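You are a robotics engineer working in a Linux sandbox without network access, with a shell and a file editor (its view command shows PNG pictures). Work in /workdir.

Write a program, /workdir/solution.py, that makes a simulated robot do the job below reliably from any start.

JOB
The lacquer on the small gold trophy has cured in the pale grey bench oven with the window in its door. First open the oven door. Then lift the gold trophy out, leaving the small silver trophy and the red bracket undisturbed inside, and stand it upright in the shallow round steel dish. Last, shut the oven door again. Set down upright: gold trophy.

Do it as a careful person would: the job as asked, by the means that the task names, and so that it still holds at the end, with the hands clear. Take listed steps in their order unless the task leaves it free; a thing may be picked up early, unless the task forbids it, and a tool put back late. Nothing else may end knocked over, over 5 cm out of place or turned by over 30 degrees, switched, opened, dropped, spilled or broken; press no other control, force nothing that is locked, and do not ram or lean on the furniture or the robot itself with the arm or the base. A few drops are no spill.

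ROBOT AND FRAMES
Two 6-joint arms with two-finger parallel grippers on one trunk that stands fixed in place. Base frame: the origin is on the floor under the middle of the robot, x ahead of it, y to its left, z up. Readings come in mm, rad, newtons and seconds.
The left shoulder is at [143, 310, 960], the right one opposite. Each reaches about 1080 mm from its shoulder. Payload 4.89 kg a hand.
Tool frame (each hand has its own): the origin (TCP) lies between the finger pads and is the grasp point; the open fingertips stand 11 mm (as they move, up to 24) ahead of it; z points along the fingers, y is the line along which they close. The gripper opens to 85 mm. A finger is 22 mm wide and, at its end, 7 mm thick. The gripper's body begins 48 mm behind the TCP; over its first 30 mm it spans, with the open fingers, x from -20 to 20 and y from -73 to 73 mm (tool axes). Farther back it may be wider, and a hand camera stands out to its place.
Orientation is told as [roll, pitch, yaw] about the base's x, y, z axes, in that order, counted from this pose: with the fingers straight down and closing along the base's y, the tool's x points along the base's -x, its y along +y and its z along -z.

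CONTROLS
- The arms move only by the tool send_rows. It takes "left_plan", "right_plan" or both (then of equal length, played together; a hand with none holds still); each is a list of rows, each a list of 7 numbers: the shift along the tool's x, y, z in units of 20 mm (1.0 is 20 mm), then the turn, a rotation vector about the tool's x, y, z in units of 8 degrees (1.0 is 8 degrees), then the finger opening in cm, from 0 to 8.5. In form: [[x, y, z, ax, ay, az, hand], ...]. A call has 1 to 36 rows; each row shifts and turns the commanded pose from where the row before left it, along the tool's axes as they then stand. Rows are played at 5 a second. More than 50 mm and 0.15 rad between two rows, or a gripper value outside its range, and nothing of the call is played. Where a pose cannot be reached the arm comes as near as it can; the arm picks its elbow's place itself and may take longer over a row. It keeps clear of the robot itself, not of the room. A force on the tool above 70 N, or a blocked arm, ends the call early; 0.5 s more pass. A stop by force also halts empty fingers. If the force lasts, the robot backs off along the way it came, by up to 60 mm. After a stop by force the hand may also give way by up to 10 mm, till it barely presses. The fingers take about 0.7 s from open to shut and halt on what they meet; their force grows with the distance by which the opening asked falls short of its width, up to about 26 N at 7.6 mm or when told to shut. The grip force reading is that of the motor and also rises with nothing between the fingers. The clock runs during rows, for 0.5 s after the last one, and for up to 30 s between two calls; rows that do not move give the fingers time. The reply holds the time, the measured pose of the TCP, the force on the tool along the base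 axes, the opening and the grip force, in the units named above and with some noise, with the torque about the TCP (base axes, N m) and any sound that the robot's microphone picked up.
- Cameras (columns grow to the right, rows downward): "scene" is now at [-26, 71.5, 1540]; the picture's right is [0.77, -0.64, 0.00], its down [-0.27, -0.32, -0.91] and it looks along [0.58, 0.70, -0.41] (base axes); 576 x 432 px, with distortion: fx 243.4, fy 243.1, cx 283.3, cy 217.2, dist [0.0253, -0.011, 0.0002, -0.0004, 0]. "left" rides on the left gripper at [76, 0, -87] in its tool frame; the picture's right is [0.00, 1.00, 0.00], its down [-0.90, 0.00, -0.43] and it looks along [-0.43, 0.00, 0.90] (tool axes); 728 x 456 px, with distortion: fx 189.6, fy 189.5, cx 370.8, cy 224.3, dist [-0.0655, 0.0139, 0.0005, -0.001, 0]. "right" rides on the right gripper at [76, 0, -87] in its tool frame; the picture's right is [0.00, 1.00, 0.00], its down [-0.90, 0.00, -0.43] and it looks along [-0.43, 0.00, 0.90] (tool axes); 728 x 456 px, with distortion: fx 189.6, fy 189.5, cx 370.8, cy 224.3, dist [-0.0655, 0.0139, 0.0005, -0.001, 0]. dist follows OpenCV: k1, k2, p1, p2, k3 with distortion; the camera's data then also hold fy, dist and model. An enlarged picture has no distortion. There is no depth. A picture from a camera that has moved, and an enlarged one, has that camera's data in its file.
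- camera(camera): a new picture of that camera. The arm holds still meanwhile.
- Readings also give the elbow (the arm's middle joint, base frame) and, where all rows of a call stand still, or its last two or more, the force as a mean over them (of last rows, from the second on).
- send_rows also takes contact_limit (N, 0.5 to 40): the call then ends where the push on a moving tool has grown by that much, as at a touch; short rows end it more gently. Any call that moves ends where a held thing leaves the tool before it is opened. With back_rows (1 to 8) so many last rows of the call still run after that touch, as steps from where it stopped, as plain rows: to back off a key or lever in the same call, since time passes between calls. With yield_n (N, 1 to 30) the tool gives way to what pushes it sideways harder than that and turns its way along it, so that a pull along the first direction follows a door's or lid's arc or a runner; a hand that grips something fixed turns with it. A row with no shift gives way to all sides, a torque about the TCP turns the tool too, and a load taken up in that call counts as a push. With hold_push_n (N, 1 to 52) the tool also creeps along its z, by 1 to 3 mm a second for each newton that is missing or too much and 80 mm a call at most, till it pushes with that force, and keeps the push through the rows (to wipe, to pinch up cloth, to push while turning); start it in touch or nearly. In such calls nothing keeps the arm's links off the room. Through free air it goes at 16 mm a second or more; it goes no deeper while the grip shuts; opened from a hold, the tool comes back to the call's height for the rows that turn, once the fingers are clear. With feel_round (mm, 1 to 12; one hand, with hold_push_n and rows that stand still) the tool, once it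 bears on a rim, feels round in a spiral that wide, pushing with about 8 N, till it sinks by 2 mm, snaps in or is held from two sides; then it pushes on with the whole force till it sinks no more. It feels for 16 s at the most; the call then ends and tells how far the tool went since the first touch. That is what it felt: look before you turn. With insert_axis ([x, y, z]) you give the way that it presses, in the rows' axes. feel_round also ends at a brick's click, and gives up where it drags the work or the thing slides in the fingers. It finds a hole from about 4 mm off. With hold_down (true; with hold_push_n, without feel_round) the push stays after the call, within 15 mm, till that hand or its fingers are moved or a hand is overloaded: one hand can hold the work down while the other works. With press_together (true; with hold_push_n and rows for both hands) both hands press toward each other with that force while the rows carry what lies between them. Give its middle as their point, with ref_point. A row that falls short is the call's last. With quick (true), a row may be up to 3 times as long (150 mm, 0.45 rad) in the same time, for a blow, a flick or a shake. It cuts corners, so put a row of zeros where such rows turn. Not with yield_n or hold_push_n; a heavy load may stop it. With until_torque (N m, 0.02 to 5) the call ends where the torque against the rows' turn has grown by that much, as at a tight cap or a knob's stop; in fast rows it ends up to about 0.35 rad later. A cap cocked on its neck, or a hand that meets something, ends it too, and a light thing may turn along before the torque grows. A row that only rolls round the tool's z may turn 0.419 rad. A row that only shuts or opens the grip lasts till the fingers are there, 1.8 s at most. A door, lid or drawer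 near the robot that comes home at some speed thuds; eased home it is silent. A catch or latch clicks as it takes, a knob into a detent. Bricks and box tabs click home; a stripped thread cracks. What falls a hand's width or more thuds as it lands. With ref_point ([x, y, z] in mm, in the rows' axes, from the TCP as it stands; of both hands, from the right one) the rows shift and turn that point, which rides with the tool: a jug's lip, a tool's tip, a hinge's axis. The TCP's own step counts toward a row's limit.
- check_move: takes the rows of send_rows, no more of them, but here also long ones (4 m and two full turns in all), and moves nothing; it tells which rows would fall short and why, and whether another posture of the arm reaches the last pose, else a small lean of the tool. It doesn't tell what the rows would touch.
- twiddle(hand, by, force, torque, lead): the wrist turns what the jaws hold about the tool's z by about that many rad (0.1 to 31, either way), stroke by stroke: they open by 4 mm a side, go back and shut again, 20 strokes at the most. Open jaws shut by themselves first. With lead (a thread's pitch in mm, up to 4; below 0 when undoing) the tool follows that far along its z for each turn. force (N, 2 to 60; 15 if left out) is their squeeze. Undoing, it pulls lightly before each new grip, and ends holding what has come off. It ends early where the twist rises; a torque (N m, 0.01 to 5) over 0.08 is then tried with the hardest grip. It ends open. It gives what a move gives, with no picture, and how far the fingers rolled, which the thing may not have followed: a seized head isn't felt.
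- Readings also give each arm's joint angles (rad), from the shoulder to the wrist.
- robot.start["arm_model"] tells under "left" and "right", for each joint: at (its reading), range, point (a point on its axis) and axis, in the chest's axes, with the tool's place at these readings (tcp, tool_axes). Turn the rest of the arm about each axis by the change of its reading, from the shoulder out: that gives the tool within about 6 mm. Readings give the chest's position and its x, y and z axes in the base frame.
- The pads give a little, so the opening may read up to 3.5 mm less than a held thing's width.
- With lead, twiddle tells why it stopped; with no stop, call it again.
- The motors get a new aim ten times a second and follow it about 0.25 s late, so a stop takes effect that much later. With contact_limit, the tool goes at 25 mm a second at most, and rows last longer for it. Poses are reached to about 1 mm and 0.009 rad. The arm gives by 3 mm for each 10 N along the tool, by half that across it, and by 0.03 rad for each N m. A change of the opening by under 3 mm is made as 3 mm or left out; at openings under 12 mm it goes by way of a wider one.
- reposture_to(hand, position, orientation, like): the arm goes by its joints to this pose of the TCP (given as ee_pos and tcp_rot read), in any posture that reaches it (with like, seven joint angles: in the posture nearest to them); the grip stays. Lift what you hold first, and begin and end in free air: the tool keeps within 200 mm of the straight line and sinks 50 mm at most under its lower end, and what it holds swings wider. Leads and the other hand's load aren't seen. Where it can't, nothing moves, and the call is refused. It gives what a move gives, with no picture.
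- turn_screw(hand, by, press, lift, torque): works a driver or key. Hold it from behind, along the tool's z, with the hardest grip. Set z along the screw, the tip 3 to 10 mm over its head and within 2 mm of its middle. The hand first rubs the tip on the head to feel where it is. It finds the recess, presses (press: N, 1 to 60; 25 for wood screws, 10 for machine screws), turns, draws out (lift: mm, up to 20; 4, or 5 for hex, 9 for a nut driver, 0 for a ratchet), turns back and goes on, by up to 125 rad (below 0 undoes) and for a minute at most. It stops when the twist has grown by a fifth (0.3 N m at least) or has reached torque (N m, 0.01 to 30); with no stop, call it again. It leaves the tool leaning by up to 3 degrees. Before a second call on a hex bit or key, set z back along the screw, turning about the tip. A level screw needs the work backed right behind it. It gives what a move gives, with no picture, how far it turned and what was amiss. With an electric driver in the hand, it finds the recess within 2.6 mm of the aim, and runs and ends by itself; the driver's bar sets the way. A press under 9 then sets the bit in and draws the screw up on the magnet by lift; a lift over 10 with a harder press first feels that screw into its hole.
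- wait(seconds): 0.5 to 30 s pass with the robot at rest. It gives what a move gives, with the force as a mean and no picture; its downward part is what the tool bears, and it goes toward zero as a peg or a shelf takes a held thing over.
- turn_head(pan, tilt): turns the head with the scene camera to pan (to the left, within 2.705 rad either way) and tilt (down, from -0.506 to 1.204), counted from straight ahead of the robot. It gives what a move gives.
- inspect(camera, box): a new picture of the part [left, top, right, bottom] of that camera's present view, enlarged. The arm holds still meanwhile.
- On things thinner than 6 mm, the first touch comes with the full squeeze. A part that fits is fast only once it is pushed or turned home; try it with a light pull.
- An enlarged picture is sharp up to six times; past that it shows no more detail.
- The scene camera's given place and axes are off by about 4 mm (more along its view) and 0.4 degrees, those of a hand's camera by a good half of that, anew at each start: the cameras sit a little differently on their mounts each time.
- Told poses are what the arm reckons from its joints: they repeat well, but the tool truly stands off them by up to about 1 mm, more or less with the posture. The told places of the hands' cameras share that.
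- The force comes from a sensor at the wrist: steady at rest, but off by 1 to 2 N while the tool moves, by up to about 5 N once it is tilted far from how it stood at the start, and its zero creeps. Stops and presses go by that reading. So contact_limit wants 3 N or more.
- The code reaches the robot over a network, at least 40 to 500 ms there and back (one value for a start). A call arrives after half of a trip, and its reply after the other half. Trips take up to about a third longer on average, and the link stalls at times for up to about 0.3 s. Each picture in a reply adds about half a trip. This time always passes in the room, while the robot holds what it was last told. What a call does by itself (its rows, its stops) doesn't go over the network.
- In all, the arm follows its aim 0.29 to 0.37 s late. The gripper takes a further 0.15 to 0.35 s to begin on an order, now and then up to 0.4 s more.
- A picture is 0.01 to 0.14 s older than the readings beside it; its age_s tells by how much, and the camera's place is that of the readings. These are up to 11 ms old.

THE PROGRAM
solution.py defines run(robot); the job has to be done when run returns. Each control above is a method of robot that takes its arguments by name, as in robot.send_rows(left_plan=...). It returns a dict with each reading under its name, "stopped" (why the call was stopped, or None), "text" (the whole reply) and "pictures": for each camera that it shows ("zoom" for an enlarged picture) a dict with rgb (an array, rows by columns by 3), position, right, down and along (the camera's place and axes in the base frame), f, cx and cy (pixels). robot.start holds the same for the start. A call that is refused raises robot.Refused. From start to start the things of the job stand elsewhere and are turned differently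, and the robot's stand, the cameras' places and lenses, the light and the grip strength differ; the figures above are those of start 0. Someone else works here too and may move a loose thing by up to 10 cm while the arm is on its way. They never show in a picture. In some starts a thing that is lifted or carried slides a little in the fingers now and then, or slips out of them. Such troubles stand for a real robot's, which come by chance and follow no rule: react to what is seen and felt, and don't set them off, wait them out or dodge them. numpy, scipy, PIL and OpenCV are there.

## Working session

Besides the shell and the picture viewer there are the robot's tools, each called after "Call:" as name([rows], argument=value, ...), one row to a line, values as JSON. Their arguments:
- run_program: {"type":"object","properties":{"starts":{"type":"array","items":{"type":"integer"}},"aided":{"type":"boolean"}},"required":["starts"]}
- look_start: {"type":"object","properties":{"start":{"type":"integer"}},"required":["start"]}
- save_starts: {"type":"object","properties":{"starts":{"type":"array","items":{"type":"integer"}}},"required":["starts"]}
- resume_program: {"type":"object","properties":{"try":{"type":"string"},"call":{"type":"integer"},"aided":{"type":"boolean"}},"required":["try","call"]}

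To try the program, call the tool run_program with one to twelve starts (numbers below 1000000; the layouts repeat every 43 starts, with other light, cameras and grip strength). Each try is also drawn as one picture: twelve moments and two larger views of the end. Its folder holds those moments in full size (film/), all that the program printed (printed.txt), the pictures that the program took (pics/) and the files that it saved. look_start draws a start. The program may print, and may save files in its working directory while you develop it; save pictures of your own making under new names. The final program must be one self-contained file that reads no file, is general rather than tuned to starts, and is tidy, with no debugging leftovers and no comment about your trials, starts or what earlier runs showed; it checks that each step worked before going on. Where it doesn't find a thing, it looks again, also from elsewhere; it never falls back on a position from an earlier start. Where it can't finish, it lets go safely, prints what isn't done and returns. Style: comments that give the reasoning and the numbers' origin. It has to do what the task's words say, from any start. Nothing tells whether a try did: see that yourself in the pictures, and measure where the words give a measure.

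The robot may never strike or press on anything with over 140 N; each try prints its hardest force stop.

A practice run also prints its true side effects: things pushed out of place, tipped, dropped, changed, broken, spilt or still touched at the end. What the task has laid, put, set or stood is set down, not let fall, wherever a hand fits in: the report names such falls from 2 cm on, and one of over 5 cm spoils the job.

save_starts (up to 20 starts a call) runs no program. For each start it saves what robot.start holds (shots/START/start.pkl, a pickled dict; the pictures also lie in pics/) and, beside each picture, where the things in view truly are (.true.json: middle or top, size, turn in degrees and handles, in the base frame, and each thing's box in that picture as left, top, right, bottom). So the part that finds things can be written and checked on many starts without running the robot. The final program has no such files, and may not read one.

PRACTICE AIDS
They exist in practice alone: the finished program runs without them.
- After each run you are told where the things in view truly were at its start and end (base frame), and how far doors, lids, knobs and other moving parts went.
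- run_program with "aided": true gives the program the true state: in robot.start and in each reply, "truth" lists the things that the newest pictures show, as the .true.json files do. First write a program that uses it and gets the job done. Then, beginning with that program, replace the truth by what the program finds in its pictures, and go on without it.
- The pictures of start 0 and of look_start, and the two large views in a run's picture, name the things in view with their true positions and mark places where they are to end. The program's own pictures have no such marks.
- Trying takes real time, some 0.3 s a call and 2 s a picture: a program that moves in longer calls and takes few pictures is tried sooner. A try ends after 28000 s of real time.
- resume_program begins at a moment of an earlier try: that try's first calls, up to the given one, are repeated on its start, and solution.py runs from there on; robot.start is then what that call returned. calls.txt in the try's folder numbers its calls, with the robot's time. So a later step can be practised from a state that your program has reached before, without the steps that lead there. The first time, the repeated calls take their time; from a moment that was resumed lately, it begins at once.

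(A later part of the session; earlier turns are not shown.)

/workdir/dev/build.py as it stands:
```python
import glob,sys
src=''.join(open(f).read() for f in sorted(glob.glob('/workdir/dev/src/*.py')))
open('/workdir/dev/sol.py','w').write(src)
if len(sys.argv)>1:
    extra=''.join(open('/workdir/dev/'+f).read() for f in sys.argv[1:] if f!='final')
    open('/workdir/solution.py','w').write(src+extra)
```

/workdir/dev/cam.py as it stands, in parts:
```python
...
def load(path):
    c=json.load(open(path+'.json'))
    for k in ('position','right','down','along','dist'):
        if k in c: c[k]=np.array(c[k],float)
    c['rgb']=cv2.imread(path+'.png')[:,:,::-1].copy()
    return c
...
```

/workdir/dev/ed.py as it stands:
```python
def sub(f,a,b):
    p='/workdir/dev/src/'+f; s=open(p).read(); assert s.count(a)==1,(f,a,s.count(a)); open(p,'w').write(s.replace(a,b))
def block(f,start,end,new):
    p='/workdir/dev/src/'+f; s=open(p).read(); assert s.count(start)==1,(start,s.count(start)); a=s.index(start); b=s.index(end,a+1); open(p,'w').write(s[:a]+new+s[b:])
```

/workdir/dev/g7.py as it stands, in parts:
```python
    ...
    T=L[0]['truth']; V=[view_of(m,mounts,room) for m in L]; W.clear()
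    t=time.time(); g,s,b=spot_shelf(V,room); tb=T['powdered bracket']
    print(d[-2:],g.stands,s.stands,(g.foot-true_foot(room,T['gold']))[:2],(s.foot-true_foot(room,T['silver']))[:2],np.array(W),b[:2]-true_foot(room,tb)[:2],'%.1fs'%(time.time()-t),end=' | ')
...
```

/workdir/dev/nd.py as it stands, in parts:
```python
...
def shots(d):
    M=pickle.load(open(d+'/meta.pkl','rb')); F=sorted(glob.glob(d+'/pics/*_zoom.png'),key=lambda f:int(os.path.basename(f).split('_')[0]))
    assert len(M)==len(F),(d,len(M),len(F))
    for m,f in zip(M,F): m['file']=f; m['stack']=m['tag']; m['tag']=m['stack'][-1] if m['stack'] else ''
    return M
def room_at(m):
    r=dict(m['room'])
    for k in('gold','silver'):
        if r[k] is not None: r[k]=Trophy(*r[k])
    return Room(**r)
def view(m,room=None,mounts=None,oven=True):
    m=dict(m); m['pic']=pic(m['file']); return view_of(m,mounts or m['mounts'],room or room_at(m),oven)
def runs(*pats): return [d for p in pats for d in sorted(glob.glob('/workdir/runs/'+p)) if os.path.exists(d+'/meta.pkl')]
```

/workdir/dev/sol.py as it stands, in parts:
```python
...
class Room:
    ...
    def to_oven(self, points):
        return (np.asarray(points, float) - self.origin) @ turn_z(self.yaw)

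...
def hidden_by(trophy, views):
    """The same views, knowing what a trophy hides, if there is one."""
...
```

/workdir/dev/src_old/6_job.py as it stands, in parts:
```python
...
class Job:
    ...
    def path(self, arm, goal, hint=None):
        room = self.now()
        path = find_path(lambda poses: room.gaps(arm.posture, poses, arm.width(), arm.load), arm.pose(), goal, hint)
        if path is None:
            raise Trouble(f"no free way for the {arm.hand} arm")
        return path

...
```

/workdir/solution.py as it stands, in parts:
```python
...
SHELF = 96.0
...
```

```bash
cd /workdir; python3 dev/build.py final; grep -nE "survey cpu|OPTION|find_path|PLAN|look_at_door cpu" runs/055_start1061/log.txt | cut -c1-230 | sed -n 8,90p; python3 -c "
import json; print(json.load(open('dev/layouts.json'))['29'])"; ls -l --time-style=full-iso -d runs/055_*/log.txt | awk '{print $7,$9}'
```

```text
53:    find_path ends [35.6 35.9] [144  44] n18 room 34.8 0.7s
57:    find_path ends [35.9 78.2] [ 44 131] n13 room 35.9 0.1s
59:    find_path ends [78.2 83. ] [131   3] n16 room 52.9 0.1s
63:    find_path ends [83. 35.] [  3 144] n17 room 35.0 0.1s
67:    find_path ends [35.  78.2] [144 131] n19 room 35.0 0.1s
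78:< survey cpu 7s True gold [188.2 -96.8  96. ] true mid [187.9 -95.6 148.5] silver [ 170.  -255.9   96. ] [ 171.2 -254.6  148.5] bracket [ 162.6 -108.9    0.1]
83:OPTION R u y 10 p 21 r  -0 h 83 s12 w64
84:    find_path ends [78.2 10. ] [131   3] n32 room 9.6 1.1s
85:OPTION R u y 11 p 15 r-177 h 69 s10 w66
86:    find_path ends [78.2  8.9] [131  98] n37 room 8.3 1.2s
87:OPTION RBu y 37 p 13 r  -0 h 94 s 0 w85
88:    find_path ends [110.1  20.3] [147   7] n58 room 13.7 8.7s
89:OPTION R u y 10 p 19 r   1 h 78 s10 w63
90:    find_path ends [78.2 10. ] [131   2] n33 room 9.5 1.1s
91:OPTION RBu y 20 p 11 r-177 h 73 s-1 w71
92:    find_path ends [110.1  13. ] [147  21] n58 room 10.6 5.8s
93:OPTION RBo y 28 p-10 r   1 h 90 s13 w82
94:    find_path ends [110.1  14.6] [147  44] n36 room 14.6 1.4s
95:OPTION R u y 10 p 14 r-177 h 69 s10 w64
96:    find_path ends [78.2  9.1] [131  51] n38 room 9.1 3.4s
97:OPTION R o y 12 p-17 r  -0 h 99 s19 w63
98:    find_path ends [50.5  9.5] [131   3] n31 room 9.5 0.9s
99:OPTION R o y 12 p-19 r   0 h 98 s14 w58
100:    find_path ends [50.5  6.2] [131 145] n34 room 6.2 1.0s
101:OPTION L u y 40 p 14 r 183 h 65 s26 w48
102:    find_path ends [78.2  1.9] [131  89] n117 room 1.9 2.8s
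103:OPTION L u y 40 p 14 r   4 h 81 s26 w47
104:    find_path ends [78.2  1.6] [131   2] n52 room 1.6 1.5s
105:OPTION L u y 40 p 14 r   5 h 72 s26 w52
106:    find_path ends [78.2  1.9] [131  89] n72 room 1.9 1.5s
107:OPTION L o y 39 p-16 r  -2 h 96 s29 w48
108:    find_path ends [50.5  1.6] [131  89] n63 room 1.6 1.7s
109:OPTION L u y 38 p 13 r 181 h 71 s31 w48
110:    find_path ends [78.2  3.2] [131  89] n74 room 3.2 2.6s
111:OPTION L o y 39 p-16 r  -4 h 96 s29 w46
112:    find_path ends [50.5  1.9] [131  89] n75 room 1.9 1.8s
113:OPTION RBo y 30 p -4 r 175 h110 s30 w83
114:    find_path ends [110.1   2. ] [147 145] n40 room 2.0 1.7s
115:OPTION R u y 10 p 20 r   2 h 89 s12 w65
116:    find_path ends [78.2  9.7] [131  22] n31 room 9.6 1.2s
117:OPTION R u y 11 p 15 r-176 h 69 s10 w65
118:    find_path ends [78.2  9. ] [131  51] n39 room 9.0 1.4s
119:OPTION RBu y 30 p 15 r   0 h 89 s-2 w80
120:    find_path ends [110.1  18.4] [147   6] n60 room 13.4 8.7s
121:OPTION RBu y 18 p 11 r-177 h 73 s-1 w68
122:    find_path ends [110.1  13. ] [147  21] n62 room 8.0 9.0s
123:OPTION RBo y 29 p-10 r   0 h 90 s12 w77
124:    find_path ends [110.1  14. ] [147  45] n36 room 14.0 1.7s
125:OPTION R u y 10 p 15 r-177 h 69 s10 w61
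126:    find_path ends [78.2  8.6] [131  51] n40 room 8.0 1.3s
127:OPTION R u y 11 p 14 r  -1 h 84 s14 w66
128:    find_path ends [78.2 10.5] [131  22] n30 room 10.5 1.1s
129:OPTION R o y 12 p-18 r   0 h101 s16 w65
130:    find_path ends [50.5  8.2] [131  98] n31 room 8.2 1.0s
131:OPTION R o y 12 p-19 r  -1 h 99 s14 w59
132:    find_path ends [50.5  6.6] [131  98] n36 room 6.6 1.0s
133:OPTION L u y 40 p 14 r 183 h 71 s27 w47
134:    find_path ends [78.2  2.2] [131  89] n123 room 2.2 2.7s
135:OPTION L u y 39 p 13 r   3 h 70 s27 w51
136:    find_path ends [78.2  2.1] [131  89] n82 room 2.1 2.1s
137:OPTION L u y 39 p 13 r   6 h 93 s27 w68
138:    find_path ends [78.2  1.8] [131 145] n43 room 1.8 1.6s
139:OPTION L u y 39 p 15 r 181 h 68 s27 w46
140:    find_path ends [78.2  1.1] [131  89] n144 room 0.6 4.6s
141:OPTION L o y 39 p-16 r  -2 h 97 s29 w49
142:    find_path ends [50.5  1.4] [131  89] n91 room 1.4 1.9s
143:OPTION L o y 39 p-16 r  -3 h 96 s29 w49
144:    find_path ends [50.5  1.8] [131  89] n60 room 1.8 1.7s
145:OPTION RBo y 29 p -4 r 175 h110 s30 w56
146:    find_path ends [110.1   2.5] [147  50] n42 room 2.5 1.5s
147:    plan_fetch PLAN None None None 110.1s
149:    find_path ends [78.2 35.9] [131 144] n19 room 35.9 0.1s
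153:    find_path ends [35.9 35.6] [144  98] n19 room 34.9 0.5s
157:    find_path ends [35.6 78.2] [ 98 131] n14 room 35.6 0.1s
159:    find_path ends [78.2 81.7] [131   3] n16 room 52.8 0.1s
163:    find_path ends [81.7 35. ] [  3 144] n17 room 35.0 0.1s
167:    find_path ends [35.  78.2] [144 131] n19 room 35.0 0.2s
178:< survey cpu 8s True gold [188.4 -96.5  96. ] true mid [187.9 -95.5 148.5] silver [ 169.9 -255.8   96. ] [ 171.1 -254.6  148.5] bracket [  90.  -107.9    3. ]
183:OPTION R u y 11 p 22 r-178 h 62 s 9 w54
184:    find_path ends [78.2  5.8] [131  51] n104 room 5.8 2.2s
185:    find_path ends [ 3.3 18.4] [ 51 173] n187 room 3.0 2.5s
186:OPTION RBu y 41 p 12 r   0 h 96 s 3 w85
187:    find_path ends [110.1  20.1] [147   2] n57 room 13.9 6.6s
{'piv': [803.0, 210.0, 900.0], 'ang': 0, 'gold': [188.0, -96.0, 12.0], 'silver': [171.0, -255.0, 175.0], 'bracket': [89.0, -107.0, 175.0], 'dish': [-73.0, -620.0, 148.0]}
05:26:12.846790828 runs/055_start1053/log.txt
05:29:28.918800201 runs/055_start1054/log.txt
05:29:06.874799147 runs/055_start1055/log.txt
05:31:01.270804616 runs/055_start1056/log.txt
05:28:39.898797858 runs/055_start1057/log.txt
05:24:28.394785834 runs/055_start1058/log.txt
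05:24:46.782786713 runs/055_start1059/log.txt
05:24:33.114786060 runs/055_start1060/log.txt
05:35:51.370818485 runs/055_start1061/log.txt
05:23:35.082783286 runs/055_start1062/log.txt
05:26:44.574792345 runs/055_start1063/log.txt
```

```bash
cd /workdir; grep -n -i "bracket" dev/src/2_room.py dev/src/4_sight.py | head -40; sed -n '/^def bracket_points/,/^def spot_gold/p' dev/src/4_sight.py | head -120; sed -n 48,80p runs/055_start1061/log.txt | cut -c1-150; ls runs/055_start1061/pics | head -40; cat dev/s4.py
```

```text
dev/src/2_room.py:193:    bracket: np.ndarray = None  # x, y and turn
dev/src/2_room.py:219:        if self.bracket is not None:
dev/src/2_room.py:220:            local = turned(points, self.bracket, self.bracket[2])
dev/src/4_sight.py:451:# The bracket is an angle plate, 80 by 40 mm and 45 mm tall.
dev/src/4_sight.py:452:BRACKET_EDGES = np.hstack([box_edges((-40, -20, 0), (40, 20, 5), 2), box_edges((-40, -20, 5), (-35, 20, 45), 2)])
dev/src/4_sight.py:453:BRACKET_BODY = np.r_[grid([-20, 0, 30], [-10, 10], [4]), grid([-37], [-10, 10], [18, 36])]
dev/src/4_sight.py:457:    """How much these points have the bracket's colour (0 to 1), and whether they can be seen."""
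dev/src/4_sight.py:462:def bracket_is_gone(view, bracket):
dev/src/4_sight.py:463:    colour, seen = pink(view, placed(BRACKET_BODY, np.insert(bracket, 2, SHELF)[None]))
dev/src/4_sight.py:467:def spot_bracket(views):
dev/src/4_sight.py:468:    """The bracket's [x, y, turn] on the shelf, or None."""
dev/src/4_sight.py:470:        return np.mean([np.multiply(*pink(view, placed(BRACKET_BODY, places))).mean(1) for view in views], axis=0)
dev/src/4_sight.py:475:            points, normals, counted = box_outline(BRACKET_EDGES, places, view.eye)
dev/src/4_sight.py:504:    """The gold trophy, the silver one and the bracket on the shelf; None for any that does not show."""
dev/src/4_sight.py:505:    clear = replace(room, gold=None, silver=None, bracket=None)
dev/src/4_sight.py:515:    return clear.gold, silver, spot_bracket(hidden_by(silver, rest))
> survey
    find_path ends [78.2 35.6] [131 144] n19 room 35.6 0.1s
  #25 90s l send n18  [-129.9 -247.4  231.7] F [-3.5, -2.0, -0.7] w 30.0  
  #26 look left [0, 0, 728, 456]
  #27 look left [198, 0, 551, 221]
    find_path ends [35.6 35.9] [144  44] n18 room 34.8 0.7s
  #28 99s l send n31  [-205.   -24.3  315.5] F [-2.9, -2.0, -0.4] w 30.0  
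  #29 look left [68, 0, 501, 271]
  #30 look left [222, 5, 529, 197]
    find_path ends [35.9 78.2] [ 44 131] n13 room 35.9 0.1s
  #31 104s l send n12  [-355.    61.2  470.1] F [-2.5, -2.3, 0.1] w 30.0  
    find_path ends [78.2 83. ] [131   3] n16 room 52.9 0.1s
  #32 108s r send n15  [ -88.1 -360.8  269.4] F [1.1, 3.6, 4.4] w 85.1  
  #33 look right [18, 0, 728, 444]
  #34 look right [185, 0, 545, 225]
    find_path ends [83. 35.] [  3 144] n17 room 35.0 0.1s
  #35 116s r send n31  [-162.9 -138.5  290.8] F [1.9, 4.0, 3.8] w 85.1  
  #36 look right [0, 0, 728, 456]
  #37 look right [202, 0, 543, 213]
    find_path ends [35.  78.2] [144 131] n19 room 35.0 0.1s
  #38 122s r send n18  [-354.3 -482.2  470.7] F [1.8, 4.5, 3.2] w 85.1  
  #39 look scene [211, 182, 377, 307]
    fit_oven 0.90 0.0s
    fit_trophy [188.2 -96.8  96. ] plain 0.34 0.1s
    fit_trophy [ 168.7 -107.6  112.3] ax[0.93 0.37 0.05] plain 0.10 0.1s
    fit_trophy [ 171.  -268.7  200. ] ax[0.00 0.00 -1.00] plain 0.09 0.1s
    fit_trophy [187.  -96.3  96.3] ax[0.01 -0.01 1.00] plain 0.35 0.1s
    spot_gold [188.2 -96.8  96. ] plain 0.34 4.4s
    fit_trophy [ 170.  -255.9   96. ] plain 0.25 0.1s
    fit_trophy [188.2 -96.8  96. ] plain 0.34 0.1s
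< survey cpu 7s True gold [188.2 -96.8  96. ] true mid [187.9 -95.6 148.5] silver [ 170.  -255.9   96. ] [ 171.2 -254.6  148.5] bracket [ 162.6 -108.9
> find_dish
  #40 look scene [294, 203, 510, 365]
000_left.json
000_left.png
000_right.json
000_right.png
000_scene.json
000_scene.png
007_zoom.json
007_zoom.png
008_zoom.json
008_zoom.png
009_zoom.json
009_zoom.png
010_zoom.json
010_zoom.png
013_zoom.json
013_zoom.png
016_zoom.json
016_zoom.png
018_zoom.json
018_zoom.png
023_zoom.json
023_zoom.png
032_zoom.json
032_zoom.png
035_zoom.json
035_zoom.png
036_zoom.json
036_zoom.png
039_zoom.json
039_zoom.png
040_zoom.json
040_zoom.png
044_zoom.json
044_zoom.png
045_zoom.json
045_zoom.png
048_zoom.json
048_zoom.png
049_zoom.json
049_zoom.png
from nd import *
d='/workdir/runs/'+sys.argv[1]; M=[m for m in shots(d) if m['tag'] in sys.argv[2].split(',')][:int(sys.argv[3])]
ims=[]
for m in M:
    v=view(m); ims.append(show(v)); print(m['n'],m['camera'],m['truth'].get('gold'))
sheet(ims,int(sys.argv[4]) if len(sys.argv)>4 else 2,500)
```

```bash
cd /workdir; sed -n '1,130p' dev/src/4_sight.py
```

```text
# ---------------------------------------------------------------------------
# Pictures.  A thing is found by laying its known shape over the pictures and
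# asking where its edges and colours fit.  Only differences between the
# logarithms of colours are used, so light and colour cast matter little.
# ---------------------------------------------------------------------------

class Camera:
    """A camera as it is told: its place, its axes (right, down, along) and its lens."""

    def __init__(self, picture):
        self.position = np.array(picture["position"], float)
        self.axes = np.c_[picture["right"], picture["down"], picture["along"]]
        self.focal = np.array([picture["f"], picture.get("fy", picture["f"])])
        self.centre = np.array([picture["cx"], picture["cy"]])
        self.size = np.array(picture["rgb"].shape[1::-1])
        self.bend = picture.get("dist", (0, 0))[:2]

    def pixels(self, points):
        local = (points - self.position) @ self.axes
        flat = np.clip(local[:, :2] / np.maximum(local[:, 2:], 1), -2.2, 2.2)
        square = np.minimum((flat ** 2).sum(1, keepdims=True), 4)
        return self.centre + self.focal * flat * (1 + self.bend[0] * square + self.bend[1] * square ** 2)

    def shows(self, points):
        return (np.abs(self.pixels(points) / self.size - 0.5) < 0.5).all()

    def box_round(self, points):
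        """The part of the picture that shows these points, as [left, top, right, bottom]."""
        pixels = self.pixels(points)
        low, high = np.clip([pixels.min(0), pixels.max(0)], 0, self.size)
        span = self.size * np.clip(((high - low) / self.size).max(), 1 / 6, 1)  # sharp up to six times
        corner = np.clip((low + high - span) / 2, 0, self.size - span)
        return [int(value) for value in (*corner, *(corner + span))]


class View:
    """An enlarged picture, asked about points of the oven's frame.

    mount: how far the camera truly sits off its told place (shift, then turn, in
    its own axes).  It and the room are shared, and get better as pictures come in.
    """
    CELL = 6  # pixels to a cell of the map of what is hidden

    def __init__(self, name, picture, mount, room):
        self.name, self.told, self.mount, self.room = name, Camera(picture), mount, room
        self.door = room.door
        self.rgb = cv2.GaussianBlur(picture["rgb"].astype(np.float32), (0, 0), 0.8)
        cells = np.dstack(np.meshgrid(*(np.arange(self.CELL / 2, n + self.CELL, self.CELL) for n in self.told.size)))
        self.rays = unit(np.dstack([(cells - self.told.centre) / self.told.focal, np.ones(cells.shape[:2])]))
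        self.free = np.full(cells.shape[:2], np.inf)  # how far one can see along each ray

    @property
    def eye(self):
        return self.room.to_oven(self.told.position + self.told.axes @ self.mount[:3])

    @property
    def axes(self):
        return turn_z(-self.room.yaw) @ self.told.axes @ Rotation.from_rotvec(self.mount[3:]).as_matrix()

    def behind(self, screens):
        """The same view with these balls in the way."""
        view = copy.copy(self)
        view.free = self.free.copy()
        for centre, radius in zip((screens[:, :3] - self.eye) @ self.axes, screens[:, 3]):
            if np.linalg.norm(centre) > radius + 18:  # the nearer ones are the camera's own housing
                along = self.rays @ centre
                hit = (along > 0) & (centre @ centre - along ** 2 < radius ** 2)
                view.free[hit] = np.minimum(view.free[hit], along[hit])
        return view

    def mind_oven(self):
        """Let the oven and its door hide what is well behind them, though not their own edges."""
        for frame, boxes in ((np.eye(3), CASE_BOXES), (turn_z(-self.door), DOOR_BOXES)):
            eye, rays = self.eye @ frame, self.rays @ self.axes.T @ frame + 1e-9
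            for box in boxes:
                near, far = np.sort((np.array(box)[:, None, None] - eye) / rays, axis=0)
                enter, leave = near.max(-1), far.min(-1)
                self.free = np.where((0 < enter) & (enter < leave), np.minimum(self.free, enter + 35), self.free)

    def sample(self, points):
        """The colours at these points, and whether the points can be seen."""
        x, y, z = np.float32(self.axes.T) @ np.float32(points - self.eye).reshape(-1, 3).T
        (fx, fy), (cx, cy), (width, height) = np.float32([self.told.focal, self.told.centre, self.told.size])
        u = np.clip(cx + fx * x / np.maximum(z, 1e-3), 0, width - 1)
        v = np.clip(cy + fy * y / np.maximum(z, 1e-3), 0, height - 1)
        seen = (u > 1) & (u < width - 2) & (v > 1) & (v < height - 2)
        seen &= x * x + y * y + z * z < self.free[v.astype(int) // self.CELL, u.astype(int) // self.CELL] ** 2
        maps = (np.resize(part, (len(part) // 1024 + 1, 1024)) for part in (u, v))  # remap wants short rows
        colours = cv2.remap(self.rgb, *maps, cv2.INTER_LINEAR).reshape(-1, 3)[:len(u)]
        return colours.reshape(points.shape), seen.reshape(points.shape[:-1])

    def tones(self, points):
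        """As sample, in logarithms; the 15 keeps the grain of dark parts from counting."""
        colours, seen = self.sample(points)
        return np.log(colours + 15), seen


def lightness(tones):
    return tones @ np.float32([0.33, 0.34, 0.33])


def yellowness(tones):
    return tones @ np.float32([0.5, 0.5, -1])


def redness(tones):
    return tones @ np.float32([1, -1, 0])


def difference(a, b):
    """How unlike two tones are; a very strong edge counts little more than a plain one."""
    distance = np.sqrt((a - b) ** 2 @ np.float32([0.33, 0.34, 0.33]))
    return distance / (0.75 + 1.5 * distance)


def search(merit, axes, tries=4):
    """The best few places on a grid, well apart, each bettered within its cell."""
    values = grid(*axes)
    merits = np.concatenate([merit(part) for part in np.array_split(values, len(values) // 1000 + 1)])
    steps = np.array([np.ptp(axis[:2]) for axis in axes])
    found = []
    for _ in range(tries):
        best = values[merits.argmax()]
        found.append(evolve(merit, best - steps, best + steps, 100, 3))
        merits[(np.abs(values - best) <= 2.5 * steps).all(1)] = -np.inf
    return [values for values, _ in sorted(found, key=lambda pair: -pair[1])]
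```

```bash
cd /workdir; sed -n '445,520p' dev/src/4_sight.py; sed -n '/^def box_outline/,/^def /p' dev/src/4_sight.py; sed -n 215,228p dev/src/2_room.py; cat dev/nd.py; cd dev; python3 s4.py 055_start1061 survey 18 3 | tail -2
```

```text
    toward = unit(eye - points)
    normals = unit(np.cross(along, toward))
    side = dot(normals, out)
    return points, normals * np.sign(side)[..., None], np.abs(side) > 1  # one face shows, the other does not


# The bracket is an angle plate, 80 by 40 mm and 45 mm tall.
BRACKET_EDGES = np.hstack([box_edges((-40, -20, 0), (40, 20, 5), 2), box_edges((-40, -20, 5), (-35, 20, 45), 2)])
BRACKET_BODY = np.r_[grid([-20, 0, 30], [-10, 10], [4]), grid([-37], [-10, 10], [18, 36])]


def pink(view, points):
    """How much these points have the bracket's colour (0 to 1), and whether they can be seen."""
    tones, seen = view.tones(points)
    return np.clip(4 * (redness(tones) - 0.4 * yellowness(tones) - 0.1), 0, 1), seen  # gold and wood are yellower


def bracket_is_gone(view, bracket):
    colour, seen = pink(view, placed(BRACKET_BODY, np.insert(bracket, 2, SHELF)[None]))
    return seen.mean() > 0.55 and colour[seen].mean() < 0.3


def spot_bracket(views):
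    """The bracket's [x, y, turn] on the shelf, or None."""
    def filled(places):
        return np.mean([np.multiply(*pink(view, placed(BRACKET_BODY, places))).mean(1) for view in views], axis=0)

    def outlined(places, gap):
        worth = 0.5 * filled(places)
        for view in views:
            points, normals, counted = box_outline(BRACKET_EDGES, places, view.eye)
            (inside, seen), (outside, seen_too) = (pink(view, points + k * gap * normals) for k in (-1, 1))
            worth = worth + 2 * ((inside - outside) * (seen & seen_too & counted)).mean(1) / len(views)
        return worth

    anywhere = [np.arange(*SHELF_AREA[0], 12), np.arange(*SHELF_AREA[1], 12), [SHELF], np.arange(0, 6.3, 0.4)]
    place = search(filled, anywhere)[0]
    near = [np.arange(-42, 43, 7) + place[0], np.arange(-42, 43, 7) + place[1], [SHELF], np.arange(0, 6.3, 0.25)]
    place, scope = search(lambda places: outlined(places, 4), near)[0], np.array([6, 6, 0, 0.15])
    place, worth = evolve(lambda places: outlined(places, 1.5), place - scope, place + scope, 150, 5)
    return place[[0, 1, 3]] if worth > 0.3 else None  # it is worth 0.6 to 1


def spot_gold(views, room, area, level):
    """As spot_trophy for the gold one, however it came to rest; its plainness is 0 where the colours are wrong."""
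    def spot(*where):
        gold, plainness = spot_trophy(views, room, *where)
        feet, axes = gold.foot[None], gold.axis[None]
        golden = golden_look(views, feet, axes)[0] / max(trophy_fit(views, feet, axes, 1.3)[1][0], 0.7)
        return gold, plainness * (golden > 0.2)  # the gold trophy has 0.5, the silver one up to 0.1

    plain = max((spot(area, [level], [tilt]) for tilt in (0, LYING_TILT, np.pi)), key=lambda pair: pair[1])
    cup = plain[0].foot + CUP * plain[0].axis
    leant = spot(cup[:2, None] + (-32, 33), [level, level + 12], np.arange(0.35, 2.0, 0.2))
    # With more play a shape always fits a little better, so leaning has to make a real difference.
    return leant if leant[1] > plain[1] + 0.05 and np.linalg.norm(leant[0].foot - plain[0].foot) > 10 else plain


def spot_shelf(views, room):
    """The gold trophy, the silver one and the bracket on the shelf; None for any that does not show."""
    clear = replace(room, gold=None, silver=None, bracket=None)
    gold, plainness = spot_gold(views, clear, SHELF_AREA, SHELF)
    if plainness > FAINT:
        clear.gold = gold
    rest = hidden_by(clear.gold, views)
    silver, plainness = spot_trophy(rest, clear, SHELF_AREA, [SHELF], [0], golden=False)
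    if plainness < FAINT:
        return clear.gold, None, None
    if clear.gold:
        clear.gold, _ = fit_trophy(hidden_by(silver, views), gold, *(gold.play * [[5], [0.1]]))
    return clear.gold, silver, spot_bracket(hidden_by(silver, rest))


DOOR_PARTS = [((0, -55, 19), (23, -2, 330)), ((0, -358, 19), (23, -303, 330)), ((0, -303, 19), (23, -55, 72.5)),
              ((0, -303, 276), (23, -55, 330)), ((-39, -334, 135), (-31, -326, 230))]  # stiles, rails, handle

def box_outline(edges, places, eye):
    """Such edges for many places: their points, outward directions across the line of sight, and which are outline."""
    points, along, out = placed(edges[0], places), *(placed(part, places * [0, 0, 0, 1]) for part in edges[1:])
    toward = unit(eye - points)
    normals = unit(np.cross(along, toward))
    side = dot(normals, out)
    return points, normals * np.sign(side)[..., None], np.abs(side) > 1  # one face shows, the other does not


# The bracket is an angle plate, 80 by 40 mm and 45 mm tall.
BRACKET_EDGES = np.hstack([box_edges((-40, -20, 0), (40, 20, 5), 2), box_edges((-40, -20, 5), (-35, 20, 45), 2)])
BRACKET_BODY = np.r_[grid([-20, 0, 30], [-10, 10], [4]), grid([-37], [-10, 10], [18, 36])]


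def pink(view, points):
        if self.gold is not None:
            found.append(trophy_distance(points, self.gold) + 1.5)  # brushing this one does no harm
        if self.silver is not None:
            found.append(trophy_distance(points, self.silver))
        if self.bracket is not None:
            local = turned(points, self.bracket, self.bracket[2])
            found.append(box_distance(local, (-40, -20, SHELF), (40, 20, SHELF + 45)))
        if self.dish is not None:
            found.append(dish_distance(points, self.dish))
        return np.minimum.reduce(found)

    def gaps(self, posture, poses, opening):
        """The room that each part of an arm has at each pose, and the pose's slack."""
        _, links, slack = inverse(posture, poses)
# pictures of runs made with the full job (031 on)
import os; os.environ['OMP_NUM_THREADS']=os.environ['OPENBLAS_NUM_THREADS']='1'
from vz import *
def shots(d):
    M=pickle.load(open(d+'/meta.pkl','rb')); F=sorted(glob.glob(d+'/pics/*_zoom.png'),key=lambda f:int(os.path.basename(f).split('_')[0]))
    assert len(M)==len(F),(d,len(M),len(F))
    for m,f in zip(M,F): m['file']=f; m['stack']=m['tag']; m['tag']=m['stack'][-1] if m['stack'] else ''
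    return M
def room_at(m):
    r=dict(m['room'])
    for k in('gold','silver'):
        if r[k] is not None: r[k]=Trophy(*r[k])
    return Room(**r)
def view(m,room=None,mounts=None,oven=True):
    m=dict(m); m['pic']=pic(m['file']); return view_of(m,mounts or m['mounts'],room or room_at(m),oven)
def runs(*pats): return [d for p in pats for d in sorted(glob.glob('/workdir/runs/'+p)) if os.path.exists(d+'/meta.pkl')]
53 right {'name': 'trophy', 'centre': [991.0, 114.0, 1048.0], 'size': [43.0, 43.0, 104.0], 'yaw': 12.0, 'tilt': 0, 'foot_top_z': [996.0, 1100.0]}
55 scene {'name': 'trophy', 'centre': [991.0, 114.0, 1048.0], 'size': [43.0, 43.0, 104.0], 'yaw': 12.0, 'tilt': 0, 'foot_top_z': [996.0, 1100.0]}
```

View /workdir/dev/v.png

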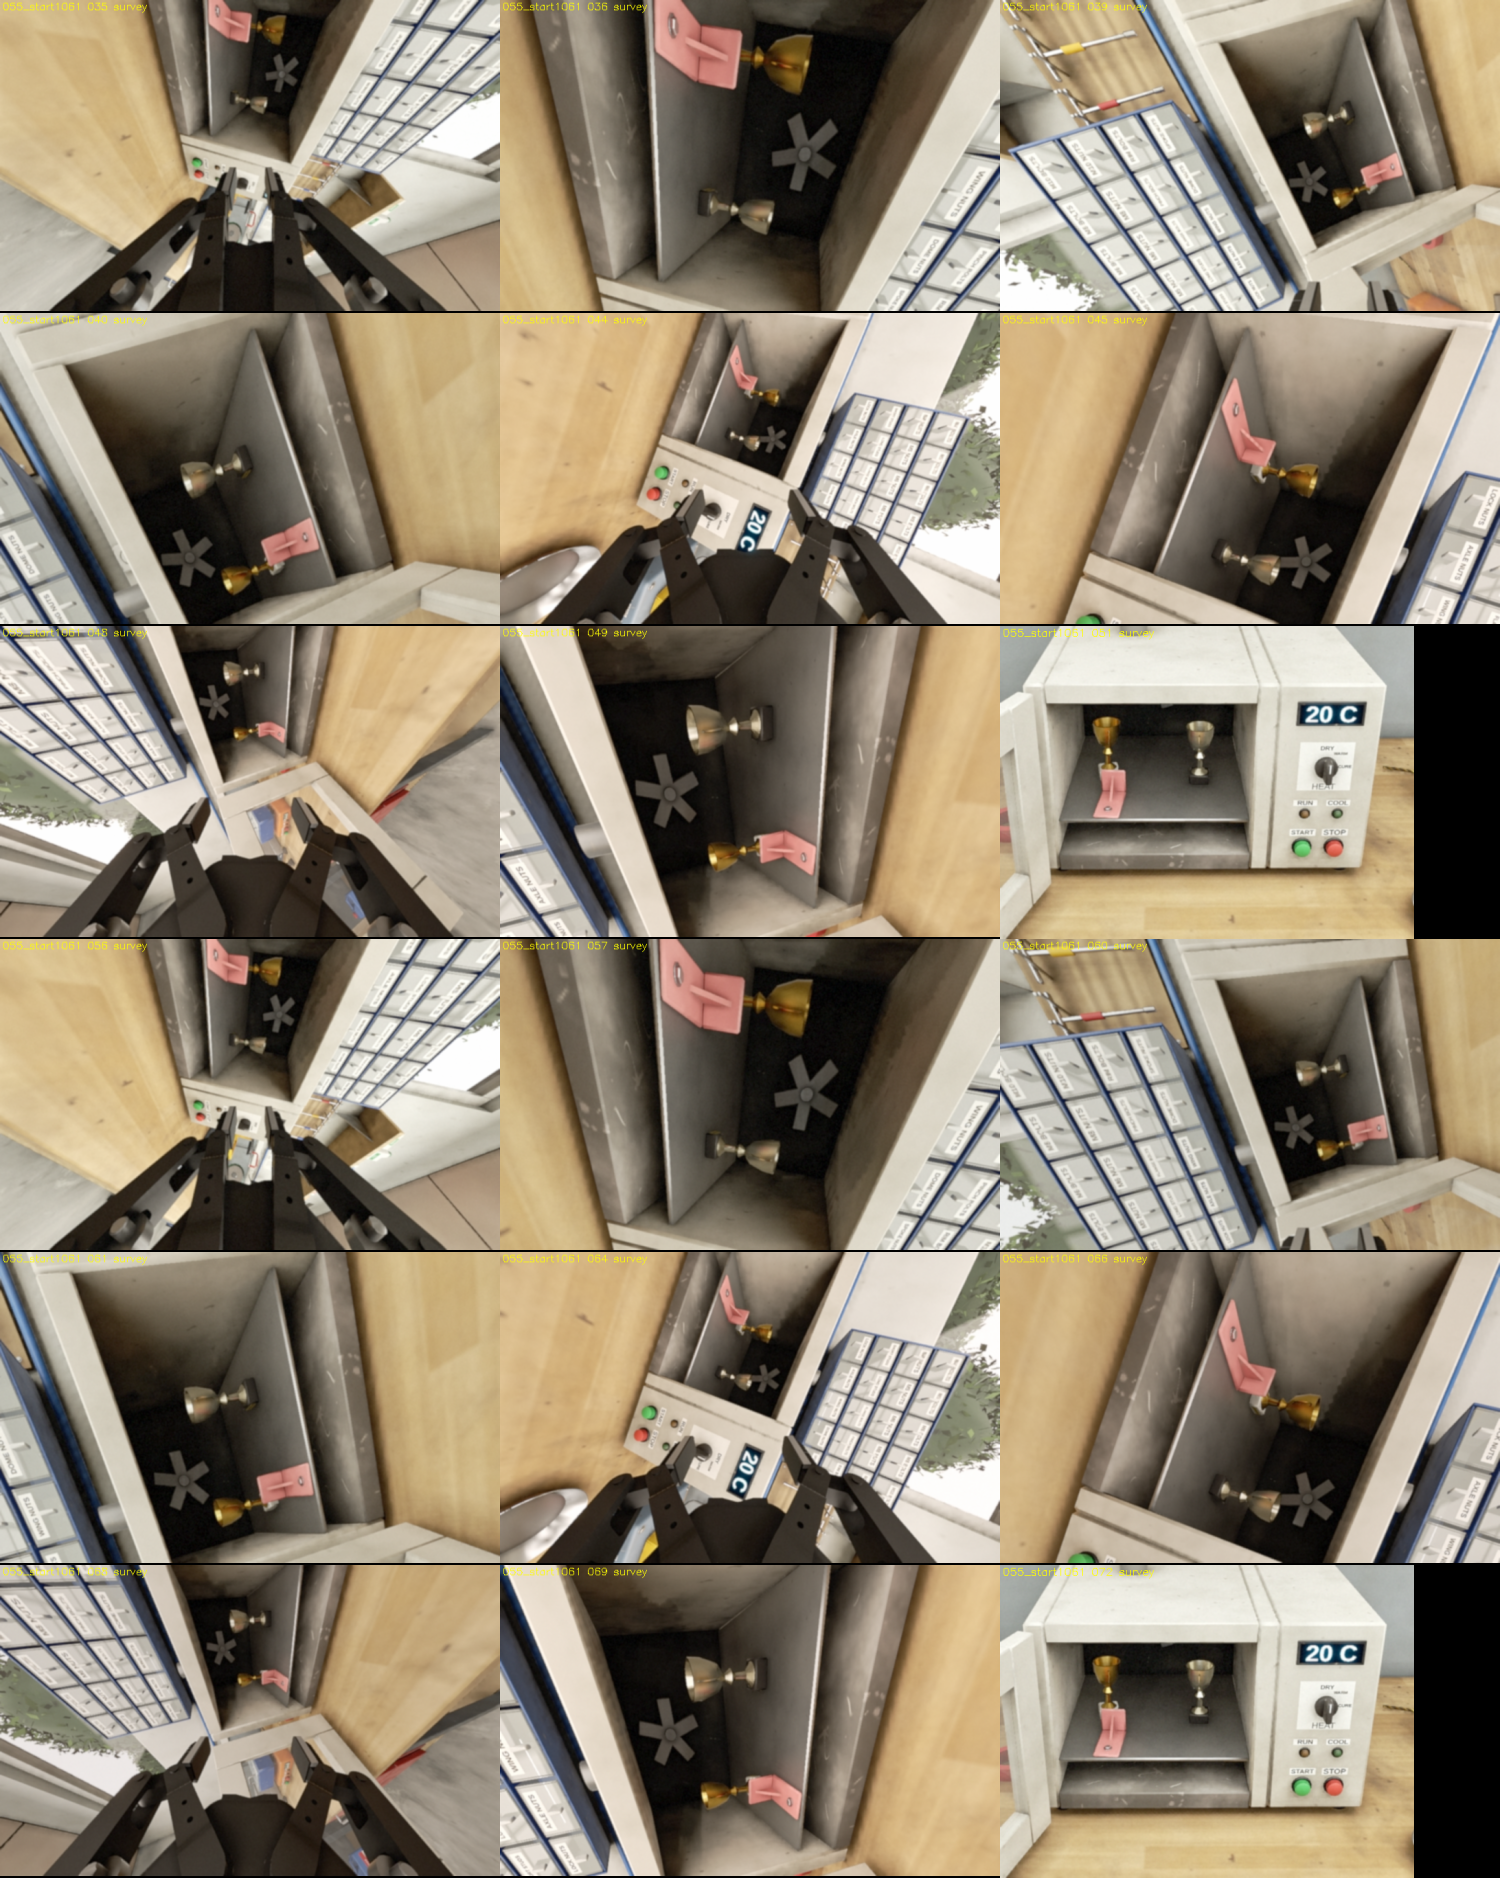

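```bash
cd /workdir/dev; cat > b1.py <<'EOF'
from nd import *
import sol, inspect
src=inspect.getsource(sol.spot_bracket).replace('return place[[0, 1, 3]] if worth > 0.3 else None','return place[[0,1,3]],worth,first').replace("    near = [","    first=place.copy()\n    near = [")
g=dict(vars(sol)); exec(src,g); old=g['spot_bracket']
g=dict(vars(sol)); exec(src.replace('np.arange(-42, 43, 7)','np.arange(-84, 85, 7)'),g); new=g['spot_bracket']
for d in runs(*sys.argv[1:]):
    try: M=shots(d)
    except AssertionError: continue
    S=[k for k,m in enumerate(M) if m['tag']=='survey']
    if not S: continue
    n=0
    while S[0]+n<len(M) and M[S[0]+n]['tag']=='survey': n+=1
    if S[0]+n>=len(M): continue
    after=M[S[0]+n]; room=room_at(after); grp=M[S[0]:S[0]+n]
    hands=[m for m in grp if m['camera']!='scene'][1::2]+[m for m in grp if m['camera']=='scene']
    if room.silver is None: continue
    views=hidden_by(room.silver,hidden_by(room.gold,[view(m,room,after['mounts']) for m in hands]))
    t=after['truth'].get('powdered bracket'); tt=room.to_oven(t['centre'])[:2] if t else np.zeros(2)
    out=os.path.basename(d)
    for f in (old,new):
        t0=time.time(); p,w,first=f(views); out+=' | e%5.1f w%.2f first%3.0f %.1fs'%(np.linalg.norm(p[:2]-tt),w,np.linalg.norm(first[:2]-tt),time.time()-t0)
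    print(out,flush=True)
EOF
ulimit -v 1400000; (python3 b1.py 055* 049* > b1a.txt 2>&1 & python3 b1.py 050* 055_start1061 055_start1061 055_start1061 03[5-8]* > b1b.txt 2>&1; wait); cat b1a.txt b1b.txt
```

```text
055_start1053 | e  0.6 w0.91 first  4 0.4s | e  0.5 w0.91 first  4 1.0s
055_start1054 | e  1.2 w1.07 first  5 0.4s | e  1.4 w1.07 first  8 1.0s
055_start1055 | e  0.6 w1.08 first  4 0.4s | e  0.5 w1.08 first  1 0.9s
055_start1056 | e  0.6 w0.98 first  3 0.4s | e  0.7 w0.98 first  3 0.9s
055_start1057 | e  2.2 w1.07 first  8 0.4s | e  2.2 w1.07 first  8 1.0s
055_start1058 | e  0.8 w0.78 first 15 0.4s | e  0.6 w0.78 first 14 1.0s
055_start1059 | e  0.5 w1.09 first  4 0.4s | e  0.4 w1.09 first  3 0.9s
055_start1060 | e  3.4 w0.97 first  3 0.4s | e  3.2 w0.97 first  9 0.9s
055_start1061 | e 74.4 w0.75 first 54 0.4s | e  1.6 w0.96 first 55 0.9s
055_start1062 | e  3.3 w0.87 first  9 0.4s | e  3.4 w0.87 first  8 0.9s
055_start1063 | e  0.2 w0.61 first 20 0.4s | e  0.3 w0.61 first 20 0.9s
049_start1032 | e  0.9 w0.80 first  3 0.4s | e  0.8 w0.80 first  5 0.9s
049_start1033 | e  0.8 w0.89 first 11 0.4s | e  0.8 w0.89 first 11 0.9s
049_start1034 | e  2.1 w1.01 first 31 0.4s | e  2.1 w1.01 first 31 0.9s
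049_start1035 | e  0.9 w1.09 first  3 0.4s | e  0.9 w1.09 first  1 0.9s
049_start1036 | e  2.4 w0.82 first  8 0.4s | e  2.9 w0.82 first  6 0.9s
049_start1037 | e  2.7 w0.77 first 16 0.4s | e  2.7 w0.77 first 16 0.9s
049_start1038 | e  2.2 w0.83 first 21 0.4s | e  2.5 w0.83 first 22 0.9s
049_start1039 | e  1.4 w0.89 first  7 0.4s | e  1.8 w0.89 first  6 0.9s
049_start1040 | e  0.6 w0.77 first 14 0.4s | e  0.8 w0.77 first 15 0.9s
049_start1041 | e  1.0 w1.05 first  8 0.4s | e  0.8 w1.05 first  9 0.9s
050_start1042 | e  0.9 w0.97 first 10 0.4s | e  0.9 w0.97 first  8 1.0s
050_start1043 | e  3.2 w0.69 first 28 0.4s | e  3.8 w0.69 first 30 1.0s
050_start1044 | e  2.8 w0.93 first  2 0.4s | e  2.8 w0.93 first  2 1.0s
050_start1045 | e  3.0 w0.54 first 25 0.4s | e  2.8 w0.53 first 12 0.9s
050_start1046 | e  0.5 w1.05 first  2 0.4s | e  0.5 w1.05 first  1 0.9s
050_start1047 | e  0.7 w0.64 first 46 0.4s | e  0.9 w0.64 first 46 0.9s
050_start1048 | e  0.6 w0.84 first  9 0.4s | e  0.8 w0.84 first 13 1.0s
050_start1049 | e  1.7 w0.93 first 12 0.4s | e  1.7 w0.93 first  6 0.9s
050_start1050 | e  0.8 w0.82 first  7 0.4s | e  0.9 w0.82 first  8 0.9s
050_start1051 | e  1.1 w0.92 first 18 0.4s | e  1.1 w0.92 first 20 0.9s
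050_start1052 | e  0.5 w0.91 first  6 0.4s | e  0.6 w0.91 first  6 0.9s
055_start1061 | e 65.9 w0.74 first 56 0.4s | e  1.7 w0.96 first 56 0.9s
055_start1061 | e 74.0 w0.75 first 55 0.4s | e  1.5 w0.96 first 55 0.9s
055_start1061 | e 74.4 w0.75 first 55 0.4s | e  1.8 w0.96 first  8 0.9s
035_start1 | e  1.2 w0.91 first 13 0.4s | e  1.6 w0.91 first 14 0.8s
035_start24 | e  0.4 w1.02 first  8 0.4s | e  0.6 w1.02 first  8 0.8s
035_start27 | e  0.8 w1.05 first  2 0.4s | e  0.8 w1.05 first  2 0.9s
035_start3 | e  1.8 w1.03 first  1 0.4s | e  1.7 w1.03 first  7 0.9s
035_start30 | e  2.0 w0.81 first  7 0.4s | e  2.0 w0.81 first  8 0.8s
035_start31 | e  1.6 w0.67 first 19 0.4s | e  1.3 w0.67 first 23 0.8s
035_start32 | e  2.5 w0.86 first 15 0.4s | e  2.6 w0.86 first 15 0.8s
035_start5 | e  3.1 w0.88 first 14 0.4s | e  3.0 w0.88 first 15 0.9s
036_start12 | e  0.9 w0.91 first 14 0.4s | e  0.8 w0.91 first 14 0.9s
036_start17 | e  1.4 w0.95 first 18 0.4s | e  1.3 w0.95 first 16 0.9s
036_start31 | e  2.1 w0.58 first 22 0.4s | e  1.7 w0.58 first 22 0.9s
036_start4 | e  2.1 w0.68 first 41 0.4s | e  2.2 w0.68 first 42 0.9s
036_start5 | e  3.7 w0.91 first 16 0.4s | e  3.4 w0.91 first 16 0.9s
036_start9 | e  1.0 w1.06 first 31 0.4s | e  1.0 w1.06 first 32 0.9s
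038_start14 | e  0.9 w0.98 first  5 0.4s | e  1.0 w0.98 first  3 1.0s
038_start15 | e  1.9 w0.61 first 41 0.4s | e  1.6 w0.61 first 44 1.0s
038_start18 | e  0.5 w0.75 first 12 0.4s | e  0.7 w0.75 first 10 0.9s
038_start26 | e  1.7 w0.77 first 11 0.4s | e  1.9 w0.77 first 12 0.9s
038_start29 | e  0.3 w0.99 first  7 0.4s | e  0.4 w0.99 first  6 0.9s
038_start8 | e  2.5 w0.89 first 11 0.4s | e  2.5 w0.89 first 11 0.9s
```

```bash
cd /workdir/dev; cat > e.py <<'EOF'
from ed import *
sub('4_sight.py','''    near = [np.arange(-42, 43, 7) + place[0], np.arange(-42, 43, 7) + place[1], [SHELF], np.arange(0, 6.3, 0.25)]
''','''    # Colour alone fits as well with the flat foot hidden behind the upright, up to the bracket's length away.
    near = [np.arange(-84, 85, 7) + place[0], np.arange(-84, 85, 7) + place[1], [SHELF], np.arange(0, 6.3, 0.25)]
''')
EOF
python3 e.py && python3 build.py final; cd ..; awk 'length>120{print FILENAME": "FNR}' solution.py; python3 -m pyflakes solution.py 2>&1 | head; sed -n 1,60p solution.py; grep -n "open(\|truth\|pickle\|print(" solution.py; cp solution.py dev/final_v6.py
```

```text
python3.13: No module named pyflakes
"""Open the bench oven, stand the gold trophy in the steel dish, shut the oven.

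The oven is narrow and its back lies near the end of the arms' reach, so no
fixed way of reaching in will do.  The program therefore

  * finds the oven and the loose things by fitting their outlines to pictures,
  * checks every move of the whole arm against a model of the place,
  * searches both arms and all their postures for the grasp with the most room,
  * and looks and feels after each step whether it did what it should.

Units are mm and rad.  The oven's frame has its origin on the bench under the
door's hinge, x into the oven, y to the left and z up.
"""
import copy
import warnings
from collections import namedtuple
from contextlib import suppress
from dataclasses import dataclass, field, replace
from functools import partial
from itertools import islice

import cv2
import numpy as np
from scipy import sparse
from scipy.sparse.linalg import spsolve
from scipy.spatial import cKDTree
from scipy.spatial.transform import Rotation

UP = np.array([0.0, 0.0, 1.0])
RANDOM = np.random.default_rng(0)


class Trouble(Exception):
    """A step could not be done; the text tells why."""


def dot(a, b):
    return (a * b).sum(-1)


def unit(vectors):
    return vectors / (np.linalg.norm(vectors, axis=-1, keepdims=True) + 1e-9)


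def wrap(angle, middle=0.0):
    return (angle - middle + np.pi) % (2 * np.pi) - np.pi + middle


def turn_z(angle):
    c, s = np.cos(angle), np.sin(angle)
    return np.array([[c, -s, 0.0], [s, c, 0.0], [0.0, 0.0, 1.0]])


def leaning(heading, tilt):
    """The direction that leans from the upright by tilt, toward heading."""
    heading, tilt = np.broadcast_arrays(heading, tilt)
    return np.stack([np.sin(tilt) * np.cos(heading), np.sin(tilt) * np.sin(heading), np.cos(tilt)], -1)


def grid(*axes):
2261:                print(f"Looking again: {trouble}.")
2278:            print(f"NOT DONE: {aim}, because {trouble}.")
2290:            print("Done: the gold trophy stands in the dish and the oven is shut.")
```

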